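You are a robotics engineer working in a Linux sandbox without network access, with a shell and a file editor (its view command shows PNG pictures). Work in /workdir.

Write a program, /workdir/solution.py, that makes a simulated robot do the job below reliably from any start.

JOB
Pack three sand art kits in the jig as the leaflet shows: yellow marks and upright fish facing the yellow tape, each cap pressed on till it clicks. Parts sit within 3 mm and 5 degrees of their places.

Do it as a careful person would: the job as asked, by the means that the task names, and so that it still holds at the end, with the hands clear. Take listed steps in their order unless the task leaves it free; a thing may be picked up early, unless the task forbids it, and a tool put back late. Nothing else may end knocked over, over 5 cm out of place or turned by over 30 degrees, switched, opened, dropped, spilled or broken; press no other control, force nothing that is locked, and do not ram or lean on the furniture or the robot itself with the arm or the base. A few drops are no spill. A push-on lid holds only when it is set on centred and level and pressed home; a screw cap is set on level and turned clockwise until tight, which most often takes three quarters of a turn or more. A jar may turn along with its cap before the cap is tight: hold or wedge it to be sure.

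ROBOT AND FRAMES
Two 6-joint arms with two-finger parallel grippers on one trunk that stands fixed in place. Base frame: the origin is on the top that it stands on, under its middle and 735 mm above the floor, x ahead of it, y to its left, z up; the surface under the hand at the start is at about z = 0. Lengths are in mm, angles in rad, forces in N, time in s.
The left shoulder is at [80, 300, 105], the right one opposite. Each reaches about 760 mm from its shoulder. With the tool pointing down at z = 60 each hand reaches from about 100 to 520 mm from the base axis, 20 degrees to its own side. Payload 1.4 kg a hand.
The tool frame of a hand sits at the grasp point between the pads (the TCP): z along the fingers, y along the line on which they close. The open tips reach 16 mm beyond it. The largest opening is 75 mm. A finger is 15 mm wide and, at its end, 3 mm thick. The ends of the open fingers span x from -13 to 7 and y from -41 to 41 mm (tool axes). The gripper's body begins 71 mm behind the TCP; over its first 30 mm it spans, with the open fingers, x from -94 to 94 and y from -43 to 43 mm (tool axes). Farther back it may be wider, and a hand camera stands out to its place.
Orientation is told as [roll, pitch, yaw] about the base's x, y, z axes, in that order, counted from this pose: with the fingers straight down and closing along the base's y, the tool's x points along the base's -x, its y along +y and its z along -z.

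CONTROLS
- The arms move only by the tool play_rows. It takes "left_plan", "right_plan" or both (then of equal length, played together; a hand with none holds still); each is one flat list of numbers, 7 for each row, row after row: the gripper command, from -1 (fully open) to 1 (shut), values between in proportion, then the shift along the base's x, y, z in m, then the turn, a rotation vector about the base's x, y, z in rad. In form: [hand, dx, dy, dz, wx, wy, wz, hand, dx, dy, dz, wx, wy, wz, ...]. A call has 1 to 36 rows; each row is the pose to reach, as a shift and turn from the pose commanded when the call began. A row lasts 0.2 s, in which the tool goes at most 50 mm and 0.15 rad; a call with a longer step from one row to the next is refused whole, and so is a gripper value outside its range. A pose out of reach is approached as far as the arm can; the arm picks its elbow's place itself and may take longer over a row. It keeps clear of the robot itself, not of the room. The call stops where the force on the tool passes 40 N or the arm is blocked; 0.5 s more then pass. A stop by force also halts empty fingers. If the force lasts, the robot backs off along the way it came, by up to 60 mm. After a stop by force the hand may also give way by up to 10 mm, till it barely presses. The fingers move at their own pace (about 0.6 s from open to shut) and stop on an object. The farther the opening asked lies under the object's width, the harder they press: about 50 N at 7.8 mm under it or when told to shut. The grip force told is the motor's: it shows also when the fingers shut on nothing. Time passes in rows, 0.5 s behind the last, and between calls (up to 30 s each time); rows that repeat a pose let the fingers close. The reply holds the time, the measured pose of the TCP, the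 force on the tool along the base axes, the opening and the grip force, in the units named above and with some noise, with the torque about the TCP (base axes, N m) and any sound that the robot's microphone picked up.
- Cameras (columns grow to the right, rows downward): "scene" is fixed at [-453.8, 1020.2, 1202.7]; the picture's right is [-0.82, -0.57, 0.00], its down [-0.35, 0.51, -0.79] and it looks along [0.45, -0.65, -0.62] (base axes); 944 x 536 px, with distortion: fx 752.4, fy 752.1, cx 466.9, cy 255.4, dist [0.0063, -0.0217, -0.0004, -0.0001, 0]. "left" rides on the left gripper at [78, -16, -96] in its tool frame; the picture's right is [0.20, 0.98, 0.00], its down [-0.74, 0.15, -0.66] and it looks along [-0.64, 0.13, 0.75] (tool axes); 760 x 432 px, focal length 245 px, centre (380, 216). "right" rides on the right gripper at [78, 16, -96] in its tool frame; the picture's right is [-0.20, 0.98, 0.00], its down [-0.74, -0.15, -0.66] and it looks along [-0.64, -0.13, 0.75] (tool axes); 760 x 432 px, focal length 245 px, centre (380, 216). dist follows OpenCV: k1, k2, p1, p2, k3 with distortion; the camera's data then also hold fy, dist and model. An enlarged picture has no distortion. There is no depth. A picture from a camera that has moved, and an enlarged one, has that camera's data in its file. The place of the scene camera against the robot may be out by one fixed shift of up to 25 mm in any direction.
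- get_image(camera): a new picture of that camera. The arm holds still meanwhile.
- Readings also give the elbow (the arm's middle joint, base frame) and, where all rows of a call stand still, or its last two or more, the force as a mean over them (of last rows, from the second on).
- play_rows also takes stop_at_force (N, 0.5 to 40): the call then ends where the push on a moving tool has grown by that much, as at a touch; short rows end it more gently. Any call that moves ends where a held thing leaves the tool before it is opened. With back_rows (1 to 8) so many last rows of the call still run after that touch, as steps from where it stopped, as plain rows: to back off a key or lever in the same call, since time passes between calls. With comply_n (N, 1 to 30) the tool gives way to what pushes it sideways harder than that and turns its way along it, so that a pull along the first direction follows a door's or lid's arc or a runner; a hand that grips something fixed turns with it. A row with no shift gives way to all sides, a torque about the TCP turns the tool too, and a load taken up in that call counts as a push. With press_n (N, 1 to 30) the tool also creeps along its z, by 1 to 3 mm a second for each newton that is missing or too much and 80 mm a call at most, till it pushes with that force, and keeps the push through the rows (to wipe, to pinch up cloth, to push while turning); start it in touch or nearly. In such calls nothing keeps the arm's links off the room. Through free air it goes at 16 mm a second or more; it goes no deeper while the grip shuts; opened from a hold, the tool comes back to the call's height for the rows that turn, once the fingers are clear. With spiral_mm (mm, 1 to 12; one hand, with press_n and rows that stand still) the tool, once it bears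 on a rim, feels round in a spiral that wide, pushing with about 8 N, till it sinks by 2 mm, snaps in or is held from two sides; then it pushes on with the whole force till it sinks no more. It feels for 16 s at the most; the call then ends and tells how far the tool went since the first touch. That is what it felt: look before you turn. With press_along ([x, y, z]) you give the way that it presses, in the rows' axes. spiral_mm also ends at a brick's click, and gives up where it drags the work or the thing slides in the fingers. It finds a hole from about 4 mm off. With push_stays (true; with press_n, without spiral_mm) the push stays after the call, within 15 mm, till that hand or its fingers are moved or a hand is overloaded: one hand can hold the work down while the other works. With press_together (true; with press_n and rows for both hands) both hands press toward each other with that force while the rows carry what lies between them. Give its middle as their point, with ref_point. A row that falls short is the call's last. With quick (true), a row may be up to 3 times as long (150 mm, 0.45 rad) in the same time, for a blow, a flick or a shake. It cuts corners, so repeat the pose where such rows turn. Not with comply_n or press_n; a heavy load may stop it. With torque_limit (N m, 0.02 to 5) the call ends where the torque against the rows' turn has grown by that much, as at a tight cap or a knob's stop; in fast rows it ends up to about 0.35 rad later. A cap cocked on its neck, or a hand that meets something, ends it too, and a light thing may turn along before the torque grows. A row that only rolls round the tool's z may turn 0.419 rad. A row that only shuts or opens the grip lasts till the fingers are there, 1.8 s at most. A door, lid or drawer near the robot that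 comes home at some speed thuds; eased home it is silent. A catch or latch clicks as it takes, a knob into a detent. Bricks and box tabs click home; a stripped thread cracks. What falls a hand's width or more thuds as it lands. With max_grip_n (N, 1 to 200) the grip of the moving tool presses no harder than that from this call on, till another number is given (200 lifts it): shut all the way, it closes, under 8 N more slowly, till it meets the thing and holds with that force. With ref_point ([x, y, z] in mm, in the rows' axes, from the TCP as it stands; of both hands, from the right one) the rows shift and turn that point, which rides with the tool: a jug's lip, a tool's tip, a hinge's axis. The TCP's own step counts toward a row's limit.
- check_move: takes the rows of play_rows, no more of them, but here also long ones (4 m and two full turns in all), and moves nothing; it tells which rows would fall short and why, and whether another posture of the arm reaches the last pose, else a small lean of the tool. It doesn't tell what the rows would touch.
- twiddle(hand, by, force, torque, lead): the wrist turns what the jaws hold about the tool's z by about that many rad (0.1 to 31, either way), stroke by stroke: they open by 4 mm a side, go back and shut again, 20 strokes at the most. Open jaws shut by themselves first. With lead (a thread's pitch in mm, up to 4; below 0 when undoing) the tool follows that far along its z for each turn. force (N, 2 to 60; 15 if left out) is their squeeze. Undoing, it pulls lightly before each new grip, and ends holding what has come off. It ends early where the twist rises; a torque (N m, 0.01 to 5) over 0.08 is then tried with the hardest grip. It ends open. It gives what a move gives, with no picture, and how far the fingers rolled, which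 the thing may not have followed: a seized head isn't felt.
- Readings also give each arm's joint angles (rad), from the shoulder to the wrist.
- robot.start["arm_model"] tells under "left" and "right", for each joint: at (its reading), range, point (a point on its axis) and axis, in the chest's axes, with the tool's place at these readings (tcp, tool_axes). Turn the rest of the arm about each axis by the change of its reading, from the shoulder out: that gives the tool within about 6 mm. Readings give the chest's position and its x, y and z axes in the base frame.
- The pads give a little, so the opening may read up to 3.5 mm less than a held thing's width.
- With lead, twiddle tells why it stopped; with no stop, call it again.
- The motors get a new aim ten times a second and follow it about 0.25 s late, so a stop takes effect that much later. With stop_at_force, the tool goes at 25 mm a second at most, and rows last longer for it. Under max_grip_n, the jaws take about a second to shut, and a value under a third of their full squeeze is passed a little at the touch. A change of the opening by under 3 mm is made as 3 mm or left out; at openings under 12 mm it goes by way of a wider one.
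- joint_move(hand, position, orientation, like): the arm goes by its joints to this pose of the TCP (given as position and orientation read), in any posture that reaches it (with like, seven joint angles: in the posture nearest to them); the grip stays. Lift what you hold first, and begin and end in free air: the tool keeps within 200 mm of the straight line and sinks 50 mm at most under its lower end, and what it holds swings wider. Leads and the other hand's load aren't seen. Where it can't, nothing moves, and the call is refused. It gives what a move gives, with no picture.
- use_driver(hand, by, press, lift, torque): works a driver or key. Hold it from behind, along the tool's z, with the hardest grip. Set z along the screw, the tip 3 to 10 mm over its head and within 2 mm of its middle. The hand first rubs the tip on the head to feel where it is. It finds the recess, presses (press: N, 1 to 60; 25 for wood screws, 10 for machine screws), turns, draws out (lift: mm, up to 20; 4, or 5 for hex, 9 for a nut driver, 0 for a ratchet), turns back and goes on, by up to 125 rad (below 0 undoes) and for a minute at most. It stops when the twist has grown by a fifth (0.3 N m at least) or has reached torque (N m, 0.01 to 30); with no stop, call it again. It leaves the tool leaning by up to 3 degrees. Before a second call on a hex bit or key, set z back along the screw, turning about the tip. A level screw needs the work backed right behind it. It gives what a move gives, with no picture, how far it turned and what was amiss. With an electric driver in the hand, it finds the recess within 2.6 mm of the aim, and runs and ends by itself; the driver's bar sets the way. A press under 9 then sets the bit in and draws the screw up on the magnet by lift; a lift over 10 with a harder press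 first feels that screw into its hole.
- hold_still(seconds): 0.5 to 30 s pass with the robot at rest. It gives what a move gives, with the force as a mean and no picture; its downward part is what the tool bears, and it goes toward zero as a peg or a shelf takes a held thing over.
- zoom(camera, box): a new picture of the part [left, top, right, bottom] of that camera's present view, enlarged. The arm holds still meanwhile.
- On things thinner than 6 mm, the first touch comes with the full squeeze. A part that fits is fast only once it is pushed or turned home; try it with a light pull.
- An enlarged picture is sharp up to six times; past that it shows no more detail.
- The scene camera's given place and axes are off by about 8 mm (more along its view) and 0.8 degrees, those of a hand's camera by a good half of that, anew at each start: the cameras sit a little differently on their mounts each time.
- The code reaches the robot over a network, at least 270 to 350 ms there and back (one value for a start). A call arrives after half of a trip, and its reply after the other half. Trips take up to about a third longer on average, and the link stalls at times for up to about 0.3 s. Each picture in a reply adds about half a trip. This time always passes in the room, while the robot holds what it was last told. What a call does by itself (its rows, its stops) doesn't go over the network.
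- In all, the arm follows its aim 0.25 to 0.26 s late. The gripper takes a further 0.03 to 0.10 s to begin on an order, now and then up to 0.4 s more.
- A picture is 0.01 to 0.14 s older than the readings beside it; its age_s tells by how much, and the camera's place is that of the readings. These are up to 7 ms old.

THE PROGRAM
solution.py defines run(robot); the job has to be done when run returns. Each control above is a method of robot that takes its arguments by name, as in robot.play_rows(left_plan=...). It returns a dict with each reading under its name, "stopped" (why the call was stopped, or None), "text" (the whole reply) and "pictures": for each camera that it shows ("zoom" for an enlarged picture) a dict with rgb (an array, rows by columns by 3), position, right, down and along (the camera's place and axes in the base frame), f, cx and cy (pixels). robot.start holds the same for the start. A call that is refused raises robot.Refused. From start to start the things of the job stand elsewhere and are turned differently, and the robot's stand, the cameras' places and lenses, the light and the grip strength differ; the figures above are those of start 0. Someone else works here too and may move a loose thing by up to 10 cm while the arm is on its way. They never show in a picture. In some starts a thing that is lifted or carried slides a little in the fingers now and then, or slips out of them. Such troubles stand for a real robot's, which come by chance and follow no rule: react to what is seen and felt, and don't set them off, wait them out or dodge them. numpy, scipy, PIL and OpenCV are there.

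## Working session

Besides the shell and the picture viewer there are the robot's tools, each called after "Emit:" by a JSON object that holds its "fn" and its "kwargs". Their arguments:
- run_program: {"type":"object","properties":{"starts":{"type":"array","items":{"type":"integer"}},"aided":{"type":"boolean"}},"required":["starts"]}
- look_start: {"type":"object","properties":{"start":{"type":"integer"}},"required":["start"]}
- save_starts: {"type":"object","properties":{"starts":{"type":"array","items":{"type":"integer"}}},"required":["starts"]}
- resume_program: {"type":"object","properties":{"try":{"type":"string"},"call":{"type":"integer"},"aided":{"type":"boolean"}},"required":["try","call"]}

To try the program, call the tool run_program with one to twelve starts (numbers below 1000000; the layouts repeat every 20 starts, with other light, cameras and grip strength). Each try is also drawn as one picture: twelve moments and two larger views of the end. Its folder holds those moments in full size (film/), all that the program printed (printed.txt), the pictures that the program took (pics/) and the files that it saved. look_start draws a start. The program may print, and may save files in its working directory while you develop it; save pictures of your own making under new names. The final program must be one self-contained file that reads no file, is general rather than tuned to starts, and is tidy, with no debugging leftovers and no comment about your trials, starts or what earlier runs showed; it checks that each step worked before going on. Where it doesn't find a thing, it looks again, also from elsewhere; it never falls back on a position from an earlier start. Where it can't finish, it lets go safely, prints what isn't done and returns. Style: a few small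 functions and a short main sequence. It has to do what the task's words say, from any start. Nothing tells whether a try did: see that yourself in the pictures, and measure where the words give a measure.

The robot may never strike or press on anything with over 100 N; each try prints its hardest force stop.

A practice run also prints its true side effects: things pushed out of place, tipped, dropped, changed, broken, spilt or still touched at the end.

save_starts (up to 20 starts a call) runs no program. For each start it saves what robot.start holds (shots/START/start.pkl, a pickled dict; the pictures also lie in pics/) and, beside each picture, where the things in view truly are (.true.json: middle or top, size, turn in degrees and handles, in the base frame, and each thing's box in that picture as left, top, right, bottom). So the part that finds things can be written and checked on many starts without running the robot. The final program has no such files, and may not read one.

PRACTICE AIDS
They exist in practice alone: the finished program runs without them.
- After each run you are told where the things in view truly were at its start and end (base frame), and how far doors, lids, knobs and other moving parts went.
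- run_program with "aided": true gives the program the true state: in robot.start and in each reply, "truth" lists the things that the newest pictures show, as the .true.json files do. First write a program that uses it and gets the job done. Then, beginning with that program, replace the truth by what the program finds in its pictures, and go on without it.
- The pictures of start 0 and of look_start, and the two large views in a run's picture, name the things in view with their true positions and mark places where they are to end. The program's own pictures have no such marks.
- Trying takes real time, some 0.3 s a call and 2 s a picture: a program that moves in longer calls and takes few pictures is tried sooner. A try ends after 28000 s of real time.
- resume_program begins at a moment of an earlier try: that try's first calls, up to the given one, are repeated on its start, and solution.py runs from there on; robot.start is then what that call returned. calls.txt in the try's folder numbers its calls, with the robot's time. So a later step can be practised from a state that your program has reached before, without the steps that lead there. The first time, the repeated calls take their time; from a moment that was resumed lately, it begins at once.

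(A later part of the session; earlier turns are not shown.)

```bash
cd /workdir; cat src/k_act.py
```

```text
# ---------------------------------------------------------------- handling parts

def corners(thing, low=-np.inf, high=np.inf):
    """The corners of a thing, or of its slice between two heights."""
    bounds = np.vstack([thing.shape.bounds[:2], thing.shape.bounds[2].clip(low, high)])
    return apply(thing.world(), np.array(list(itertools.product(*bounds))))


def slip(part):
    """How a held part may have slid and swung between the pads."""
    return spread(inv(part.local), (5, 0.1, 7), (0.2, 7, 0.2))


def note_hold(arm, part, kind, grasp, local):
    """Notes that a part lies flat between the pads, as near to this pose in the tool's frame as that allows."""
    pose = kind.pose[grasp]
    off = untwist(local @ pose) * (1, 0, 1, 0, 1, 0)
    part.put(arm.tool, twist(off) @ inv(pose), spread(pose, (0.8, 0.3, 0.8), (0.6, 0.8, 0.6)))
    arm.hold = Hold(part, kind, grasp, arm.gap)


def watch(cell, watcher, holder, point):
    """Brings the free hand's camera to where it sees a held part side on, and finds how that sits in the fingers."""
    part, kind, grasp, _ = holder.hold
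    note_hold(holder, part, kind, grasp, part.local)
    tool, before = holder.tool.world(), inv(part.local)
    watcher.aim_at(point, 300, [0.8 * side * tool[:3, 1] + 0.6 * UP for side in (-1, 1)])
    cell.observe(cell.look(watcher), holder.tool)
    view = watcher.camera.picture(np.vstack([corners(part), tool[:3, 3] + np.r_[np.eye(3), -np.eye(3)] * 70]))
    cell.track(view, part, slip(part), (20, -20, 40, -40, 60, -60, 80, -80) if kind is CAPS else ())
    if separation(before, inv(part.local)) > 14:
        holder.hold = holder.hold._replace(grasp=kind.nearest(inv(part.local), grasp))
        raise Setback(f'a {kind.name} has slid in the fingers')


def close_in(cell, arm, kind, part, grasp, spin):
    """Brings the open fingers round a part, guided by the hand's camera.  In the other hand,
    a thin part may be seen end on and hardly show."""
    def goal(back):
        return part.world() @ spin @ kind.pose[grasp] @ shift(z=-back)

    handed, back = arm.other().hold, kind.standoff[grasp]
    for step in (back, 10):
        view = arm.camera.picture(corners(part))
        if handed:
            seen = cell.track(view, part, spread(HERE, 4, 2)).merit > 0.25 or kind in (STRIPS, STICKS)
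        elif part.parent:
            seen = cell.observe(view, part, 0.2)
        else:
            found = cell.track(view, part, level_doubt(part.world(), 6, 6, 2, 2))
            seen = found.merit > 0.25 and cell.flip(view, part, found.pose) is None
        if not seen:
            raise Setback(f'a {kind.name} is not where it was')
        if step == back and not handed and arm.solve(shift(z=part.depth + 7) @ goal(0))[1] < 0:
            raise Setback(f'a {kind.name} could not be lifted with this grasp')
        arm.slide(goal(step))
    cell.observe(arm.camera.picture(corners(part)), part)
    arm.slide(goal(4))
    arm.slide(goal(0))


def take(cell, arm, kind, part, grasp, spin):
    """Closes the fingers on a part.  If that fails, they open and draw back."""
    width, pose = kind.width[grasp], part.world() @ spin @ kind.pose[grasp]
    arm.set_gap(kind.gap[grasp])
    arm.reach(*pose @ shift(z=-kind.standoff[grasp] - np.array([25, 12, 0])))
    view, start = cell.look(arm), arm.tool.world()
    if part.parent in cell.things and not cell.observe(view, part.parent) and part.parent.shape in (RACK, TRAY):
        raise Setback(f'the holder of a {kind.name} is not where it was')
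    try:
        close_in(cell, arm, kind, part, grasp, spin)
        arm.set_gap(0, kind.force)
        if not max(width - 4.5, 0.5) < arm.gap < width + 3:
            raise Setback(f'the fingers missed a {kind.name}')
    except Setback:
        with contextlib.suppress(Setback):
            arm.set_gap(kind.gap[grasp])
        arm.slide(start)
        raise
    note_hold(arm, part, kind, grasp, inv(arm.tool.world()) @ part.world() @ spin)


def let_go(arm, way=None):
    """Opens the fingers and draws them back, by a step in the tool's frame or else till they are clear."""
    (_, kind, grasp, _), arm.hold = arm.hold, None
    arm.set_gap(kind.gap[grasp])
    arm.slide(arm.tool.world() @ (shift(z=-kind.standoff[grasp]) if way is None else way))


def lifted(cell, arm, holder, point):
    """Whether a rack or tray has come up at this point of it, along with a part that is stuck there."""
    cell.probe.put(None, holder.world(), level_doubt(holder.world(), 4, 2, 8, 5))
    view = arm.camera.picture()
    if cell.measure(view, holder).merit > 0.6:
        return False
    found = cell.measure(view, holder, cell.probe)
    return found.merit < 0.25 or (found.pose @ inv(holder.world()) @ point)[2] > point[2] + 7


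def pick_up(cell, arm, kind, part, grasp, spin):
    """Takes a part and draws it straight up; if it is stuck in its holder, it is put down again."""
    holder, local, foot = part.parent, part.local, part.world()[:, 3]
    take(cell, arm, kind, part, grasp, spin)
    start = arm.tool.world()
    for rise in np.arange(4, part.depth + HOVER + 3, 7):
        if rise < part.depth + 7 or arm.solve(shift(z=rise) @ start)[1] > 0:
            arm.slide(shift(z=rise) @ start, pace=4)
    if holder and holder.shape in (RACK, TRAY):
        holder.loosen(level_doubt(holder.world(), 1.5, 0.7))
        if lifted(cell, arm, holder, foot):
            arm.slide(start, pace=5)
            part.put(holder, local, spread(HERE, 1, 2))
            let_go(arm)
            raise Setback(f'a {kind.name} was stuck in its holder')
    if arm.solve(shift(z=part.depth + HOVER + 15) @ start)[1] > 0.03:
        arm.slide(shift(z=part.depth + HOVER + 15) @ start)


def hand_over(cell, giver, taker, grasp):
    part, kind, held, _ = giver.hold
    pose, ease = meeting(giver, taker, inv(part.local), kind.pose[grasp], kind.standoff[[held, grasp]] + 25, cell.obstacles())
    if ease < 0.03:
        kind.shares[held, grasp] /= 2
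        raise Setback('the hands have no place to meet')
    taker.park()
    giver.reach(pose @ inv(part.local))
    watch(cell, taker, giver, corners(part).mean(0))
    take(cell, taker, kind, part, grasp, HERE)
    let_go(giver, shift(z=-kind.standoff[held] - 20))


def seated(cell, view, part):
    """Finds how far down in its seat a part is, and tells whether the view agrees that it is there."""
    found = cell.track(view, part, spread(HERE, (0.5, 0.5, 15), 0.3))
    return found.merit > 0.2 or found.count < 90


class Insertion:
    """Puts the part that an arm holds into a seat, while the other hand's camera watches."""

    def __init__(self, cell, arm, seat, spin):
        self.cell, self.arm, self.watcher, self.seat, self.spin, self.offset = cell, arm, arm.other(), seat, spin, HERE
        self.part, self.kind, self.grasp, _ = arm.hold
        self.deepest = self.kind.sink(seat.depth)[self.grasp]
        for self.tilt in np.linspace(0, self.kind.tilt, 4):
            if arm.solve(self.goal(-HOVER - 8))[1] > 0.08:
                break

    def goal(self, sink):
        pose = self.seat.parent.world() @ self.seat.local @ self.spin @ self.offset
        return entry(self.arm, pose, self.seat.depth, sink, self.tilt) @ inv(self.part.local)

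    def approach(self):
        self.watcher.park()
        self.arm.reach(self.goal(-HOVER - 25), self.goal(-HOVER - 12), self.goal(-HOVER))
        self.cell.observe(self.cell.look(self.arm), self.seat.parent)
        watch(self.cell, self.watcher, self.arm, corners(self.part, high=0).mean(0))
        self.line_up(-HOVER)

    def line_up(self, sink):
        """Holds the part over the seat and finds with both cameras how the two lie to each other."""
        self.arm.slide(self.goal(sink), pace=8)
        self.seat.parent.loosen(level_doubt(self.seat.parent.world(), 0.2, 0.1))
        foot, seen = corners(self.part, high=50), False
        for arm in (self.watcher, self.arm):
            view = arm.camera.picture(np.vstack([foot, foot - UP * 40]))
            seen |= self.cell.observe(view, self.seat.parent)
            if arm is self.watcher:
                self.cell.track(view, self.part, slip(self.part))
            else:
                self.cell.observe(view, self.part)
        if not seen:
            raise Setback(f'the place for a {self.kind.name} is not where it was')

    def lower(self):
        """Lowers the part step by step and tells whether it went in; if it is held up, it is raised again."""
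        sinks = [sink for sink in (-4, 0, 9, 19, 31, 45) if sink < self.deepest - 4] + [self.deepest]
        for step, sink in enumerate(sinks):
            self.arm.slide(self.goal(sink), pace=4)
            lag = ((self.arm.tool.world() - self.goal(sink)) @ self.part.local)[2, 3]
            say('      lag', sink, [], [float(lag)], 'lead', self.arm.lead)
            if lag > 6.5:
                self.arm.push(UP * 3 - self.arm.lead, 4)
                self.arm.slide(*[self.goal(above) for above in sinks[step::-1] if above < sink - lag - 5], self.goal(-HOVER), pace=6)
                return False
        self.arm.relax()
        return True

    def release(self):
        """Lets the part sink to the bottom of its seat; what stays in plain view is looked at straight away."""
        self.part.settle(self.seat)
        if self.seat.depth > 50:
            return let_go(self.arm, shift(*self.arm.tool.world()[2, :3] * 10))
        let_go(self.arm)
        if not any(seated(self.cell, arm.camera.picture(corners(self.part)), self.part) for arm in (self.watcher, self.arm)):
            self.part.lose()
            raise Setback(f'a {self.kind.name} is not in its place')

    def run(self):
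        snaps = self.cell.snaps
        self.approach()
        for _ in range(4):
            say('      poke', untwist(self.offset), 'tilt', self.tilt)
            self.arm.lead = np.zeros(3)
            self.line_up(-8)
            if self.lower():
                self.release()
                self.part.home = self.kind is CAPS and self.cell.snaps > snaps
                return
            self.offset = twist(RNG.normal(size=6) * (1, 0.7, 0, 0, 0, 0.012))
        raise Setback(f'a {self.kind.name} would not go in')


def inspect(cell, part):
    """Looks at the top of a case from its front to see that a part is in it, since an empty slot is as white
    as the rim.  Gives the view that shows the part, or None if neither hand gets such a view."""
    case, empty = part.parent, False
    for arm in cell.arms[::1 if case.world()[1, 1] < 0 else -1] * 2:
        mouth = case.world() @ part.seat.local @ shift(z=part.seat.depth)
        arm.other().park()
        arm.aim_at(mouth[:3, 3], 270, [0.7 * (UP - mouth[:3, 1])])
        cell.look(arm)
        view = arm.camera.picture(corners(case, low=70))
        _, back, up = (inv(mouth) @ view.camera.world())[:3, 3]
        if cell.observe(view, case) and -back > 0.5 * up:
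            seated(cell, view, part)
            rim = np.median(hues(view, case.world(), (-2, 18, -8, 1), 108), 0)
            slot = hues(view, case.world() @ part.seat.local, part.shape.bounds[:2], part.seat.depth)
            empty = np.percentile(np.linalg.norm(slot - rim, axis=1), 90) < 0.11
            say('      inspect', arm.name, np.degrees(np.arctan2(-back, up)), np.percentile(np.linalg.norm(slot - rim, axis=1), 90))
            if not empty:
                return view
        else:
            say('      inspect NO', arm.name, np.degrees(np.arctan2(-back, up)))
    if empty:
        part.lose()
        raise Setback('a part is not in its case')


def poise(cell, thing, point, sides, gap):
    """Brings the fingertips of the better arm, so far apart, to just over a point on top of a thing.
    Gives the arm, and the pose of its tool with the tips' lowest corner at that point."""
    angles = np.array(list(itertools.product(sides, range(-45, 46, 5), (-8, 0, 8))))
    poses = shift(*point) @ np.array([turn('ZYX', row) for row in angles]) @ DOWN @ shift(z=-16)
    scores = []
    for arm in cell.arms:
        joints, margin = arm.solve(shift(z=[[0], [25]]) @ thing.world() @ poses)
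        room = cell.obstacles(but=[thing]).clearance(arm, joints[1], hand_balls(arm.side, gap))
        scores.append(np.minimum(margin.min(0) / 0.12, room / 20).clip(max=1) - abs(angles) @ (0, 0.01, 0.04))
    index, best = np.unravel_index((scores + RNG.normal(size=np.shape(scores)) * 0.02).argmax(), np.shape(scores))
    arm, pose = cell.arms[index], shift(z=6 * abs(poses[best, 2, 0])) @ poses[best]
    arm.other().park()
    arm.set_gap(gap)
    arm.reach(*shift(z=[50, 37, 25]) @ thing.world() @ pose)
    cell.look(arm)
    for rise in (25, 20, 6):
        cell.observe(arm.camera.picture(corners(thing, low=thing.shape.bounds[2, 1] - 50)), thing)
        arm.slide(shift(z=rise) @ thing.world() @ pose, pace=6)
    return arm, thing.world() @ pose


def square_up(cell, strip):
    """Lays a strip flat against the back of its pocket, by pinching its top together with the board behind it.
    The opening tells whether the fingers were too low and met the case, or too high and missed the strip."""
    arm, pose = poise(cell, strip.parent, (strip.seat.local[0, 3], 0.8, 108), FACES, 30)
    rise = 1.5
    for _ in range(5):
        arm.slide(shift(z=rise) @ pose, pace=4)
        arm.set_gap(6, 5)
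        gap = arm.gap
        arm.set_gap(30)
        say('      square', rise, gap)
        if 7.5 < gap < 14:
            break
        rise += 1.5 if gap >= 14 else -1.5
    arm.slide(shift(z=25) @ pose, pace=8)


def press(cell, kind, part):
    """Presses a part home with the fingertips.  On a cap they stand astride the tab, and press till it clicks."""
    gap, force, snaps = (14, 31, cell.snaps) if kind is CAPS else (0, 10, cell.snaps)
    arm, pose = poise(cell, part, (0, 0, kind.shape.boxes[0, 2, 1]), EDGES if kind is BOARDS else FACES, gap)
    arm.lead = np.zeros(3)
    while cell.snaps == snaps and (arm.force[2] < force or arm.lead[2] > -15) and arm.lead[2] > -120:
        arm.push(-UP * (8 if arm.force[2] < 20 else 5), 3)
    arm.relax()
    part.home = cell.snaps > snaps or kind is not CAPS
    arm.slide(shift(z=25) @ pose, pace=8)
    if not part.home:
        part.depth, part.seat = part.depth - part.proud(), None
        raise Setback('a cap did not click')
    part.settle(part.seat)


def finish(cell, kind, part):
    """Sees to it that a part which was let go in its seat is there, straight and all the way down."""
    for _ in range(5):
        view = part.seat.depth > 50 and inspect(cell, part)
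        say('      skew', kind is STRIPS and view and skew(view, part.parent.world() @ part.seat.local), part.proud())
        if part.proud() >= 3 or (kind is CAPS and not part.home):
            press(cell, kind, part)
        elif kind is STRIPS and view and abs(skew(view, part.parent.world() @ part.seat.local)) > 3:
            square_up(cell, part)
        else:
            break
    else:
        print(f'A {kind.name} may not sit right in its place.')
    part.home = True


def set_down(cell, arm):
    """Lays the held part on a free spot on the arm's side of the table."""
    part, kind, grasp, _ = arm.hold
    rests = np.array([shift(z=-4) @ pose for pose in tumbled(part.shape).poses])
    spots = twist(RNG.uniform((130, 0, 0, 0, 0, -np.pi), (460, 500, 0, 0, 0, np.pi), (4000, 6)) * (1, arm.side, 1, 1, 1, 1))
    poses = spots @ rests[RNG.integers(len(rests), size=len(spots))] @ inv(part.local)
    joints, margin = arm.solve(shift(z=[[0], [30]]) @ poses)
    room = cell.obstacles(arm).clearance(arm, joints[0], hand_balls(arm.side, kind.gap[grasp]))
    best = np.min([margin.min(0) * 200, arm.gauge()(joints[1]).min(1), room + 15], 0).argmax()
    arm.travel(joints[1, best])
    arm.slide(poses[best], pace=5)
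    part.put(None, part.world(), spread(HERE, 3, 3))
    let_go(arm)


# ---------------------------------------------------------------- the job

def plan(cell, kind, seats):
    """The part to be packed next, its seat, the route there, and how the part is to be turned at both ends."""
    def tables(thing, pose, depth, tilt, but):
        obstacles = cell.obstacles(but=but)
        scores, spins = np.array([ease(arm, kind, pose, depth, obstacles, tilt) for arm in cell.arms]).transpose(1, 0, 2)
        for failed, index, grasp in cell.failures:
            if failed is thing:
                scores[index, grasp] /= 2
        return scores, spins.astype(int)

    holders = [arm for arm in cell.arms if arm.hold]
    if holders:
        parts, taking = [holders[0].hold.part], np.zeros((1, 2, 2, len(kind.pose)), int)
        taking[0, 0, cell.arms.index(holders[0]), holders[0].hold.grasp] = 1
    else:
        parts = [part for part in cell.all(kind.shape) if not part.seat]
        taking = [tables(part, part.world(), part.depth, 0, [part]) for part in parts]
    seats = [seat for seat in seats if not any(thing.seat is seat for thing in cell.things)]
    leaving = [tables(seat, seat.parent.world() @ seat.local, seat.depth, kind.tilt,
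                      [part for part in parts if part.parent is seat.parent]) for seat in seats]
    routes = [[best_route(kind, start[0], end[0]) for end in leaving] for start in taking]
    costs = np.minimum([[cost for cost, _ in row] for row in routes], 99)
    p, s = min(zip(*linear_sum_assignment(costs)), key=lambda pair: costs[pair] - 50 * parts[pair[0]].rides(cell.all(JIG)[0]))
    if costs[p, s] == 99:
        cell.failures.clear()
        raise Setback(f'no {kind.name} can be brought to its place')
    route = routes[p][s][1]
    return parts[p], seats[s], route, kind.turns[[taking[p][1][route[0]], leaving[s][1][route[-1]]]]


def advance(cell, kind, seats):
    """Takes the next step with a part: picks it up, hands it over, puts it in or sees it home."""
    for part in cell.all(kind.shape):
        if part.seat and not part.home:
            return finish(cell, kind, part)
    part, seat, route, spins = plan(cell, kind, seats)
    arm, holds = cell.arms[route[0][0]], any(arm.hold for arm in cell.arms)
    try:
        if not holds:
            arm.other().park()
            pick_up(cell, arm, kind, part, route[0][1], spins[0])
        elif len(route) > 1:
            hand_over(cell, arm, arm.other(), route[1][1])
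        else:
            Insertion(cell, arm, seat, spins[1]).run()
    except Setback:
        cell.failures.append((seat if holds else part, *route[-1 if holds else 0]))
        raise


def unpacked(cell, kind):
    return len(POCKETS) - sum(part.home for part in cell.all(kind.shape))


def pack(cell, kind, seats):
    """Fills the seats with parts of one kind.  For loose parts, and after a setback, the robot first takes stock."""
    setbacks, unsure = 0, any(not part.parent for part in cell.all(kind.shape))
    while unpacked(cell, kind):
        try:
            if unsure:
                take_stock(cell, kind)
            unsure = False
            advance(cell, kind, seats)
        except Setback:
            setbacks, unsure = setbacks + 1, True
            cell.mistrust += 1
            if setbacks > 12:
                raise


def withdraw(cell):
    """Lays down what is still held, and takes both hands clear."""
    for arm in sorted(cell.arms, key=lambda arm: bool(arm.hold)) * 3:
        with contextlib.suppress(Setback, cell.robot.Refused):
            if arm.hold:
                set_down(cell, arm)
            arm.park()


def run(robot):
    cell = Cell(robot)
    contents = {BOARDS: ((0, 5.6, 2), 106), STRIPS: ((-22, -2.73, 2), 106), STICKS: ((28.05, -2.71, 2), 106),
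                CAPS: ((0, 0, 93.6), 14.4)}
    try:
        survey(cell)
        pack(cell, CASES, [Seat(cell.all(JIG)[0], shift(x, 0, 10.5), 29.5) for x in POCKETS])
        for kind, (place, depth) in contents.items():
            pack(cell, kind, [Seat(case, shift(*place), depth) for case in cell.all(CASE)])
    except (Setback, robot.Refused) as trouble:
        missing = [f'{unpacked(cell, kind)} x {kind.name}' for kind in (CASES, *contents) if unpacked(cell, kind)]
        print(f'Gave up: {trouble}.  Not packed: {", ".join(missing)}.')
    withdraw(cell)
```

```bash
cd /workdir; cat src/a_head.py src/b_shapes.py src/c_vision.py
```

```text
"""Packs three sand art kits in the jig, in the order of the leaflet.

Lengths are in mm.  A pose is a 4x4 matrix.  A part's own frame stands in the middle of its foot:
x to the right as seen from its front, y to its back, z up.
"""
import contextlib
import functools
import itertools
from collections import namedtuple

import cv2
import numpy as np
from scipy.optimize import linear_sum_assignment
from scipy.spatial.transform import Rotation

RNG = np.random.default_rng(0)


class Setback(Exception):
    """A step didn't work; the robot takes stock and plans anew."""


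# ---------------------------------------------------------------- poses

def shift(x=0.0, y=0.0, z=0.0):
    step = np.stack(np.broadcast_arrays(x, y, z), -1)
    pose = np.tile(np.eye(4), step.shape[:-1] + (1, 1))
    pose[..., :3, 3] = step
    return pose


def turn(axis, degrees):
    pose = np.eye(4)
    pose[:3, :3] = Rotation.from_euler(axis, degrees, degrees=True).as_matrix()
    return pose


def twist(step):
    """The poses for steps of the form [x, y, z, rotation vector]."""
    step = np.asarray(step, float)
    pose = np.zeros(step.shape[:-1] + (4, 4))
    pose[..., :3, :3] = Rotation.from_rotvec(step[..., 3:].reshape(-1, 3)).as_matrix().reshape(step.shape[:-1] + (3, 3))
    pose[..., :3, 3], pose[..., 3, 3] = step[..., :3], 1
    return pose


def untwist(pose):
    return np.concatenate([pose[..., :3, 3], Rotation.from_matrix(pose[..., :3, :3]).as_rotvec()], -1)


def inv(pose):
    return np.linalg.inv(pose)


def dot(a, b):
    return (a * b).sum(-1)


def apply(pose, points):
    return points @ np.swapaxes(pose[..., :3, :3], -1, -2) + pose[..., None, :3, 3]


def separation(a, b, lever=70):
    """How far poses are apart; a turn counts as it moves the end of a lever."""
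    return np.linalg.norm(untwist(inv(a) @ b) * np.repeat((1, lever), 3), axis=-1)


def spread(frame, mm=1.0, degrees=np.degrees(1)):
    """Six columns: steps of these sizes along and about the axes of a frame."""
    axes, origin = frame[:3, :3], frame[:3, 3]
    steps = np.block([[axes, np.cross(origin, axes.T).T], [np.zeros((3, 3)), axes]])
    return steps * np.r_[np.ones(3) * mm, np.ones(3) * np.radians(degrees)]


HERE, NOWHERE, DOWN, UP = np.eye(4), shift(z=-9000), turn('y', 180), np.array([0.0, 0.0, 1.0])


# ---------------------------------------------------------------- shapes

COLOURS = dict(table=(165, 178, 170), brown=(160, 139, 103), pit=(104, 87, 64), tape=(216, 228, 138),
               wood=(174, 162, 128), bar=(158, 136, 104), white=(195, 204, 195), hole=(150, 153, 142),
               red=(196, 94, 96), label=(219, 212, 140), fish=(227, 236, 159), card=(188, 196, 185),
               stick=(239, 228, 183), blister=(201, 209, 199), black=(85, 88, 85),
               yellow=(225, 205, 85), green=(95, 170, 115), blue=(90, 110, 200))
OPPONENT = np.array([[0.09, 0.09, 0.09], [1, -1, 0], [0.32, 0.32, -0.64]], np.float32).T


class Shape:
    """A thing's faces, each a quadrilateral with a paint, marks along their edges, and the boxes
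    (x0, x1, y0, y1, z0, z1) that it fills.  A `finer` shape has truer colours, but no edges to rely on."""

    def __init__(self, faces, boxes=None, finer=None):
        self.faces, self.quads, self.finer = faces, np.array([quad for quad, _ in faces], float), finer or self
        self.paint = np.array([paint for _, paint in faces])
        self.boxes = np.reshape(boxes or np.c_[self.quads.min((0, 1)), self.quads.max((0, 1))], (-1, 3, 2))
        self.bounds = np.c_[self.boxes.min((0, 2)), self.boxes.max((0, 2))]
        ends = {tuple(sorted([tuple(a), tuple(b)])) for quad in self.quads.round(3)
                for a, b in zip(quad, np.roll(quad, 1, 0)) if (a != b).any()}
        marks, steps = [], []
        for a, b in np.array(sorted(ends)):
            count = int(np.linalg.norm(b - a) / 0.6) + 1
            marks.append(a + np.outer(np.arange(count) + 0.5, b - a) / count)
            steps.append(np.tile((b - a) / count, (count, 1)))
        self.marks, self.steps = np.concatenate(marks), np.concatenate(steps)

    def carrying(self, riders):
        return Shape(self.faces + [face for shape, pose in riders for face in placed(shape.faces, pose)]) if riders else self


def ring(x0, x1, y0, y1, z):
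    return np.array([[x0, y0, z], [x1, y0, z], [x1, y1, z], [x0, y1, z]], float)


def loft(low, high, paints):
    """The faces between two rings; of a box, these are its front, right, back and left."""
    paints = itertools.cycle(paints.split())
    return [([low[i - 1], low[i], high[i], high[i - 1]], next(paints)) for i in np.roll(range(len(low)), -1)]


def block(x0, x1, y0, y1, z0, z1, paint, sides=None):
    low, high = ring(x0, x1, y0, y1, z0), ring(x0, x1, y0, y1, z1)
    return loft(low, high, sides or paint) + [(high, paint), (low[::-1], paint)]


def hollow(x, y, length, width, top, depth, bevel, paint, inside):
    """An opening in a top face, with a bevelled mouth."""
    mouth, neck, floor = [ring(x - length / 2 - b, x + length / 2 + b, y - width / 2 - b, y + width / 2 + b, z)
                          for b, z in ((bevel, top), (0, top - bevel), (0, top - depth))]
    return ([(mouth, 'opening'), (floor, inside)] + loft(floor[::-1], neck[::-1], inside)
            + (loft(neck[::-1], mouth[::-1], paint) if bevel else []))


def window(length, height, y, z, depth):
    """A clear pane in a front face: the walls behind it show, but what lies beyond them can't be foretold."""
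    mouth, floor, *walls = placed(hollow(0, z, length, height, -y, depth, 0, 'white', 'white'), turn('x', 90))
    return [mouth, (floor[0], 'clear'), *walls]


def sticker(x0, x1, y, z0, z1, paint):
    """A patch on a front face."""
    return [([[x0, y, z0], [x1, y, z0], [x1, y, z1], [x0, y, z1]], paint)]


def rod(radius, length, paint):
    angles = np.arange(12) * np.pi / 6
    low = np.c_[radius * np.cos(angles), radius * np.sin(angles), np.zeros(12)]
    high = low + (0, 0, length)
    fans = [[0, i, i + 1, i + 2] for i in range(1, 11, 2)]
    return loft(low, high, paint) + [(high[fan], paint) for fan in fans] + [(low[fan[::-1]], paint) for fan in fans]


def placed(faces, pose):
    return [(apply(pose, np.array(quad, float)), paint) for quad, paint in faces]


ROWS = (-80, 0, 80)
POCKETS = (-110, 0, 110)
JIG = Shape(block(-167.5, 167.5, -40, 40, 0, 40, 'brown') + sticker(-65.4, 65.4, -40.05, 9.8, 30.6, 'label')
            + [(ring(-160.4, 160.4, -37.15, -24.95, 40.05), 'tape')]
            + [face for x in POCKETS for face in hollow(x, 0, 95.1, 19.95, 40, 29.5, 2.25, 'brown', 'pit')])
RACK = Shape(block(-105, 105, -115, 115, 0, 8.5, 'wood')
             + [face for y in ROWS for face in block(-100, 100, y - 11, y + 11, 8.5, 33.5, 'bar')
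                + hollow(-50, y, 88.9, 4.8, 33.5, 21, 0, 'bar', 'pit') + hollow(33, y, 28.9, 8.5, 33.5, 21, 0, 'bar', 'pit')],
             [(-105, 105, -115, 115, 0, 8.5)] + [(-100, 100, y - 11, y + 11, 0, 33.5) for y in ROWS])
TRAY = Shape(block(-114.5, 114.5, -114.5, 114.5, 0, 9, 'wood')
             + [face for y in ROWS for face in block(4, 112, y - 17, y + 17, 9, 25, 'bar')
                + hollow(58, y, 97, 22.4, 25, 14, 0, 'bar', 'pit')],
             [(-114.5, 114.5, -114.5, 114.5, 0, 9)] + [(4, 112, y - 17, y + 17, 0, 25) for y in ROWS])
CASE = Shape(block(-47, 47, -9.5, 9.5, 0, 89.1, 'white')
             + [face for yaw in (0, 180) for face in placed(window(90, 87, -9.5, 45.5, 19), turn('z', yaw))]
             + block(-49, 49, -11.35, 11.35, 89.1, 93.6, 'white') + sticker(-30, 30, -11.4, 89.4, 93.3, 'tape')
             + block(-47, 47, -9.6, 9.6, 93.6, 108, 'white') + hollow(0, 5.6, 87.6, 3.8, 108, 14, 0.7, 'white', 'hole')
             + hollow(-22, -2.73, 28.7, 9.3, 108, 14, 0.7, 'white', 'hole')
             + hollow(28.05, -2.71, 8.3, 9.3, 108, 14, 0.7, 'white', 'hole'))
BOARD = Shape(block(-42.5, 42.5, -1, 1, 0, 117, 'white', 'fish white card white'))
BACKING = block(-12.5, 12.5, 2.2, 3, 0, 110, 'card')
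SACHETS = [face for z, paint in zip(np.arange(6) * 17.5, 'red yellow green blue red green'.split())
           for face in block(-8.4, 8.4, -2, 2.2, z + 5.25, z + 17.25, paint)]
STRIP = Shape(BACKING + block(-10, 10, -3, 2.2, 3, 107, 'blister'), [(-12.5, 12.5, -3, 3, 0, 110)], Shape(BACKING + SACHETS))
STICK = Shape(rod(3, 112, 'stick'))
CAP = Shape(block(-49.5, 49.5, -12, 12, 0, 32.5, 'red') + block(-18, 18, -1.3, 1.3, 32.5, 47.5, 'red')
            + [face for yaw in (0, 180) for face in placed(sticker(-35.1, 35.1, -12.1, 4.9, 27, 'label'), turn('z', yaw))],
            [(-49.5, 49.5, -12, 12, 0, 32.5), (-18, 18, -1.3, 1.3, 0, 47.5)])
LINK = Shape(block(-38, 38, -38, 38, -30, 290, 'clear'))


@functools.cache
def fingers(gap):
    """The gripper in its tool frame, as the hand's camera sees it."""
    rings = [np.array([[far, 0, z], [near, 0, z], [near, thick, z], [far, min(thick, 4), z]]) for z, near, far, thick
             in ((-63, 7.5, -75, 25), (-45, 7.5, -48.9, 20.05), (-10.6, 7.15, -26.2, 6.33), (16, 6.05, -6.25, 2.66))]
    faces = placed(loft(*rings[:2], 'clear') + loft(*rings[1:3], 'black') + loft(*rings[2:], 'black')
                   + [(rings[3], 'black')], shift(y=gap / 2))
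    return Shape(faces + [(quad[::-1] * (1, -1, 1), paint) for quad, paint in faces]
                 + block(-94, 15, -43, 43, -100, -63, 'clear') + block(-80, -8, -36, 36, -260, -100, 'clear'))


# ---------------------------------------------------------------- seeing

FAINT = 0.12    # where the tone changes by less, shading decides which side of an edge is the brighter
Fit = namedtuple('Fit', 'merit count share pose weight pull')


class View:
    """A picture and the pose of its camera."""

    def __init__(self, picture, camera=None):
        self.camera, self.pose = camera, np.eye(4)
        axes = np.stack([picture['right'], picture['down'], picture['along']], 1)
        self.pose[:3, :3], self.pose[:3, 3] = Rotation.from_matrix(axes).as_matrix(), picture['position']
        self.f, self.centre = picture['f'], np.array([picture['cx'], picture['cy']]) - 0.5
        self.rgb = picture['rgb'].astype(np.float32)
        self.size = np.array(self.rgb.shape[1::-1])
        self.blurs = {}

    def pixels(self, points):
        """Where points, given in the camera's frame, lie in the picture."""
        return points[..., :2] / np.maximum(points[..., 2:], 1.0) * self.f + self.centre

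    def rays(self, pixels):
        return np.c_[(pixels - self.centre) / self.f, np.ones(len(pixels))]

    def shows(self, points):
        pixels = self.pixels(points)
        return (points[..., 2] > 15) & np.all((pixels > 3) & (pixels < self.size - 4), -1)

    def sample(self, pixels, blur, feature=np.asarray):
        if (blur, feature) not in self.blurs:
            self.blurs[blur, feature] = feature(cv2.GaussianBlur(self.rgb, (0, 0), blur))
        return cv2.remap(self.blurs[blur, feature], pixels.astype(np.float32), None, cv2.INTER_LINEAR,
                         borderMode=cv2.BORDER_REPLICATE)


def tone(rgb):
    """Brightness and two hues, whose differences depend on neither exposure nor colour cast.
    Brightness counts for little, as shadows change it."""
    return np.log(rgb + np.float32(12)) @ OPPONENT


def slant(rgb):
    """Cosine and sine of twice the angle at which an edge runs, whichever of its sides is brighter."""
    down, right = np.gradient(np.log(rgb + np.float32(12)), axis=(0, 1))
    xx, yy, xy = dot(right, right), dot(down, down), dot(right, down)
    grain = np.float32(4 * np.median(xx + yy) + 0.012 ** 2)
    return cv2.merge([xx - yy, 2 * xy]) / (xx + yy + grain)[..., None]


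class Backdrop:
    """What a camera should see round some rays, of things that stand on the table."""

    def __init__(self, things, camera, rays, margin):
        quads = np.concatenate([apply(inv(camera) @ pose, shape.quads) for shape, pose in things])
        paint = np.concatenate([shape.paint for shape, _ in things])
        normal = np.cross(quads[:, 2] - quads[:, 0], quads[:, 3] - quads[:, 1])
        normal /= np.linalg.norm(normal, axis=1, keepdims=True)
        offset = dot(normal, quads[:, 0])
        seen = (offset < 0) & (quads[..., 2].max(1) > 0)
        seen &= (quads[..., :2] > quads[..., 2:] * (rays[:, :2].min(0) - margin)).any(1).all(1)
        seen &= (quads[..., :2] < quads[..., 2:] * (rays[:, :2].max(0) + margin)).any(1).all(1)
        self.sides = np.cross(np.roll(quads, -1, 1), quads)[seen].transpose(1, 2, 0).astype(np.float32)
        self.normal, self.offset = normal[seen].astype(np.float32), offset[seen].astype(np.float32)
        self.opening = paint[seen] == 'opening'
        light = np.where(paint[seen] == 'black', 1, 0.79 + 0.21 * np.maximum(normal[seen] @ camera[2, :3], 0))
        colours = np.array([COLOURS.get(name, (np.nan,) * 3) for name in paint[seen]]).reshape(-1, 3)
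        self.tones = tone(np.vstack([colours * light[:, None], COLOURS['table']]))

    def cast(self, rays):
        """The depth and the tone that each ray meets; the tone is NaN where it can't be foretold."""
        rays = rays.astype(np.float32)
        within = np.all([rays @ side >= 0 for side in self.sides], 0)
        depth = np.where(within, self.offset / np.minimum(rays @ self.normal.T, -1e-9), np.inf)
        for column in np.flatnonzero(self.opening):
            rows = np.flatnonzero(within[:, column])
            level = depth[rows, column, None]
            depth[rows] = np.where((depth[rows] > level - 0.01) & (depth[rows] < level + 0.01), np.inf, depth[rows])
        depth = np.c_[depth, np.full(len(rays), 1e9)]
        return depth.min(1), self.tones[depth.argmin(1)]


def in_sight(view, shape, pose, others):
    """The share of a thing that is in the picture and not behind other things."""
    points = apply(inv(view.pose) @ pose, shape.marks[::len(shape.marks) // 200 + 1])
    rays = view.rays(view.pixels(points))
    return (view.shows(points) & (Backdrop(others, view.pose, rays, 0).cast(rays)[0] > points[:, 2] - 8)).mean()


def outline(view, shape, pose, others, reach, count):
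    """Points on a thing's visible edges: their places in its frame, the normals in the picture and
    the change of tone between `reach` pixels to either side."""
    local = inv(view.pose) @ pose
    points = apply(local, shape.marks)
    pixels = view.pixels(points)
    step = view.pixels(points + shape.steps @ local[:3, :3].T) - pixels
    length = (np.linalg.norm(step, axis=1) + 1e-9) * view.shows(points)
    pitch = max(3.0, length.sum() / (8 * count))
    chosen = np.flatnonzero(np.diff(np.floor(np.cumsum(length) / pitch), prepend=0))
    if not len(chosen):
        return np.zeros((0, 3)), np.zeros((0, 2)), np.zeros((0, 3))
    rays = view.rays(pixels[chosen])
    backdrop = Backdrop([(shape, pose)] + others, view.pose, rays, (reach + 3) / view.f)
    chosen = chosen[backdrop.cast(rays)[0] > points[chosen, 2] - 0.3]
    normal = step[chosen, ::-1] * (-1, 1) / length[chosen, None]
    ahead, behind, *wide = [backdrop.cast(view.rays(pixels[chosen] + normal * r))[1]
                            for r in (reach, -reach, reach + 3, -reach - 3)]
    change = ahead - behind
    useful = np.flatnonzero((np.linalg.norm(change, axis=1) > 0.025) & np.isfinite(sum(wide)[:, 0]))
    useful = useful[np.unique(np.linspace(0, len(useful) - 1, min(count, len(useful))).astype(int))]
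    return shape.marks[chosen[useful]], normal[useful], change[useful].astype(np.float32)


def agreement(view, poses, edges, reach):
    """For each pose, from -1 to 1, how well the picture shows the outline there."""
    marks, normal, change = edges
    if len(marks) < 8:
        return np.zeros(len(poses))
    local = (inv(view.pose) @ poses).astype(np.float32)
    x, y, z = [local[:, row] @ np.c_[marks, np.ones(len(marks))].T.astype(np.float32) for row in range(3)]
    scale = np.float32(view.f) / np.maximum(z, 1)
    pixels = cv2.merge([x * scale, y * scale])
    ahead, behind = [view.sample(pixels + np.float32(view.centre + normal * r), reach / 2, tone) for r in (reach, -reach)]
    seen = cv2.split(ahead - behind)
    size = dot(change, change)
    match = 2 * sum(a * b for a, b in zip(seen, change.T)) / (sum(a * a for a in seen) + size + 0.001)
    across, down = normal.T.astype(np.float32)
    cos, sin = cv2.split(view.sample(pixels + np.float32(view.centre), reach / 2, slant))
    match = np.where(size < FAINT ** 2, cos * (across ** 2 - down ** 2) + sin * 2 * across * down, match)
    weight = np.clip(size, 0.02, 0.03)
    return match @ weight / weight.sum()


def search(view, shape, guess, others, doubt):
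    """Narrows a cloud of poses round a guess down to the one that fits the picture best."""
    marks = outline(view, shape, guess, others, 2, 60)[0]
    if len(marks) < 8:
        return guess
    cloud = RNG.normal(size=(3000, doubt.shape[1]))
    moved = view.pixels(apply(inv(view.pose) @ guess @ twist(cloud[:200] @ doubt.T), marks))
    width = np.median(np.linalg.norm(moved - np.median(moved, 0), axis=2))
    extent = np.ptp(np.median(moved, 0), axis=0).max()
    reach, best = 2.0 ** np.clip(np.round(np.log2(min(width / 3, extent / 16) + 1e-6)), 1, 4), guess
    while reach >= 2:
        edges = outline(view, shape, best, others, reach, 130)
        for _ in range(3):
            poses = guess @ twist(cloud @ doubt.T)
            score = agreement(view, poses, edges, reach) - 0.003 * dot(cloud, cloud)
            order = np.argsort(-score)[:40]
            best, elite = poses[order[0]], cloud[order]
            pick = RNG.integers(40, size=(3, 700))
            cloud = np.vstack([elite, elite[pick[0]] + RNG.uniform(0, 0.7, (700, 1)) * (elite[pick[1]] - elite[pick[2]])
                               + RNG.normal(size=(700, cloud.shape[1])) * 0.25 * reach / max(width, reach)])
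        reach /= 2
    return best


def edge_offsets(view, pose, edges):
    """For each outline point: how it moves across the edge with the pose, and the places and
    strengths of the like edges that the picture shows near it."""
    marks, normal, change = edges
    local = inv(view.pose) @ pose
    pixels = view.pixels(apply(local, marks))
    moved = view.pixels(apply(local @ twist(np.diag([1e-2] * 3 + [1e-4] * 3)), marks)) - pixels
    slope = np.einsum('knc,nc->nk', moved, normal) / ([1e-2] * 3 + [1e-4] * 3)
    across = np.arange(-7, 7.1, 0.5)
    line = pixels[:, None] + across[:, None] * normal[:, None]
    profile = sum(view.sample(line + k * normal[:, None, ::-1] * (-1, 1), 0.8) for k in (-2, 0, 2)) / 3
    rise = np.gradient(profile, 0.5, axis=1) / (profile.mean(1, keepdims=True) + 12) @ OPPONENT
    size = np.linalg.norm(change, axis=1, keepdims=True)
    rise = np.maximum(np.einsum('nsc,nc->ns', rise, change / size), 0.7 * abs(rise[..., 0]) * (size < FAINT))
    before, here, after = rise[:, :-2], rise[:, 1:-1], rise[:, 2:]
    peak = (here > before) & (here >= after) & (here > 0.002)
    place = across[1:-1] + 0.25 * (after - before) / np.maximum(2 * here - before - after, 1e-6)
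    return slope, np.where(peak, place, 99), np.where(peak, here ** 2 / (here ** 2 + 0.012 ** 2 + (0.1 * size) ** 2), 0)


def refine(view, shape, guess, pose, others, doubt):
    """Fits a thing's edges to a fraction of a pixel, weighed against the guess and its doubt.  Also gives
    what the picture alone tells of the step from the guess: an information matrix and vector."""
    prior = inv(doubt @ doubt.T + np.diag([1e-6] * 3 + [1e-10] * 3))
    weight, pull = np.zeros((6, 6)), np.zeros(6)
    for widths in ((2.5, 2, 1.5, 1.2), (1.5, 1.2, 1, 0.8, 0.8)):
        edges = outline(view, shape, pose, others, 1, 400)
        if not len(edges[0]):
            break
        slope, place, strength = edge_offsets(view, pose, edges)
        away, step = untwist(inv(guess) @ pose), np.zeros(6)
        for width in np.repeat(widths, 2):
            share = strength * np.exp(-0.5 * ((place - (slope @ step)[:, None]) / width) ** 2)
            total = share.sum(1) + 1e-9
            aim, trust = (share * place).sum(1) / total, total / (total + 0.15) / 2.5 ** 2
            weight, pull = slope.T * trust @ slope, slope.T @ (trust * (aim + slope @ away))
            step = np.linalg.solve(weight + prior, pull) - away
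        pose = pose @ twist(step)
    return pose, weight, pull


def fit(view, shape, riders, guess, others, doubt, tries):
    """A thing's pose in a picture, with the things that ride on it as a help."""
    whole, fits = shape.carrying(riders), []
    while len(fits) < tries and not any(found.merit > 0.7 for found in fits):
        start = search(view, whole, guess, others, doubt)
        carried = [(rider, start @ local) for rider, local in riders]
        pose, weight, pull = refine(view, shape, guess, start, others + carried, doubt)
        edges = outline(view, whole, pose, others, 2, 300)
        merit = agreement(view, pose[None], edges, 2)[0] * min(len(edges[0]) / 90, 1)
        fits.append(Fit(merit, len(edges[0]), in_sight(view, whole, pose, others), pose, weight, pull))
    return max(fits, key=lambda found: found.merit)


def vote(view, shape, poses, others):
    """From 1 to -1, whether the colours in a picture speak for the first or for the second of two poses of a thing."""
    pixels = view.pixels(apply(inv(view.pose) @ np.array(poses), shape.marks)).reshape(-1, 2)
    pixels = RNG.uniform(*np.clip([pixels.min(0), pixels.max(0)], 0, view.size), (8000, 2))
    rays, seen = view.rays(pixels), view.sample(pixels[None], 1, tone)[0]
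    first, second = [Backdrop([(shape.finer, pose)] + others, view.pose, rays, 0).cast(rays)[1] for pose in poses]
    nearer = np.linalg.norm(seen - first, axis=1) < np.linalg.norm(seen - second, axis=1)
    votes = (2 * nearer - 1)[np.linalg.norm(first - second, axis=1) > 0.15]
    return votes.sum() / (len(votes) + 150)


def hues(view, pose, area, z):
    """The hues that a picture shows in a level area (x0, x1, y0, y1) of a frame."""
    points = np.c_[RNG.uniform(*np.reshape(area, (2, 2)).T, (300, 2)), np.full(300, z)]
    return view.sample(view.pixels(apply(inv(view.pose) @ pose, points))[None], 1, tone)[0, :, 1:]


def skew(view, pose):
    """By how many degrees a strip is turned from this pose; the top edge of its card shows as a bright line."""
    angles = np.arange(-8, 8.1, 0.5)
    poses = pose @ shift(y=np.arange(-4.2, 4.3, 0.2))[:, None] @ twist(np.outer(np.radians(angles), (0, 0, 0, 0, 0, 1)))
    pixels = view.pixels(apply(inv(view.pose) @ poses, np.linspace((-10.5, 2.6, 110), (10.5, 2.6, 110), 22)))
    light = view.sample(pixels.reshape(len(poses), -1, 2), 0.8, tone)[..., 0].reshape(pixels.shape[:-1])
    return angles[(light[6:-6] - np.maximum(light[:-12], light[12:])).mean(2).max(0).argmax()]


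def hunt(view, shape, rests, area, vacant):
    """The likeliest poses of a thing that lies at some vacant place in an area (x0, x1, y0, y1), turned any way."""
    size, found = np.ptp(shape.bounds, axis=1).max(), []
    xs, ys = [np.arange(low + (high - low) % size / 2, high + 1, size) for low, high in np.reshape(area, (2, 2))]
    cloud = twist(RNG.uniform(-0.5, 0.5, (2500, 6)) * (size, size, 0, 0, 0, np.radians(30)))
    for x, y, yaw, rest in itertools.product(xs, ys, range(0, 360, 30), rests):
        middle = apply(inv(view.pose), np.array([[x, y, 0]]))
        if view.shows(middle)[0]:
            reach = max(2, round(size / 30 * view.f / middle[0, 2]))
            local = turn('z', yaw) @ rest
            poses = shift(x, y) @ cloud @ local
            scores = agreement(view, poses, outline(view, shape, shift(x, y) @ local, [], reach, 50), reach) * vacant(poses)
            found.append((scores.max(), poses[scores.argmax()].copy()))
    return [pose for _, pose in sorted(found, key=lambda pair: -pair[0])[:10]]
```

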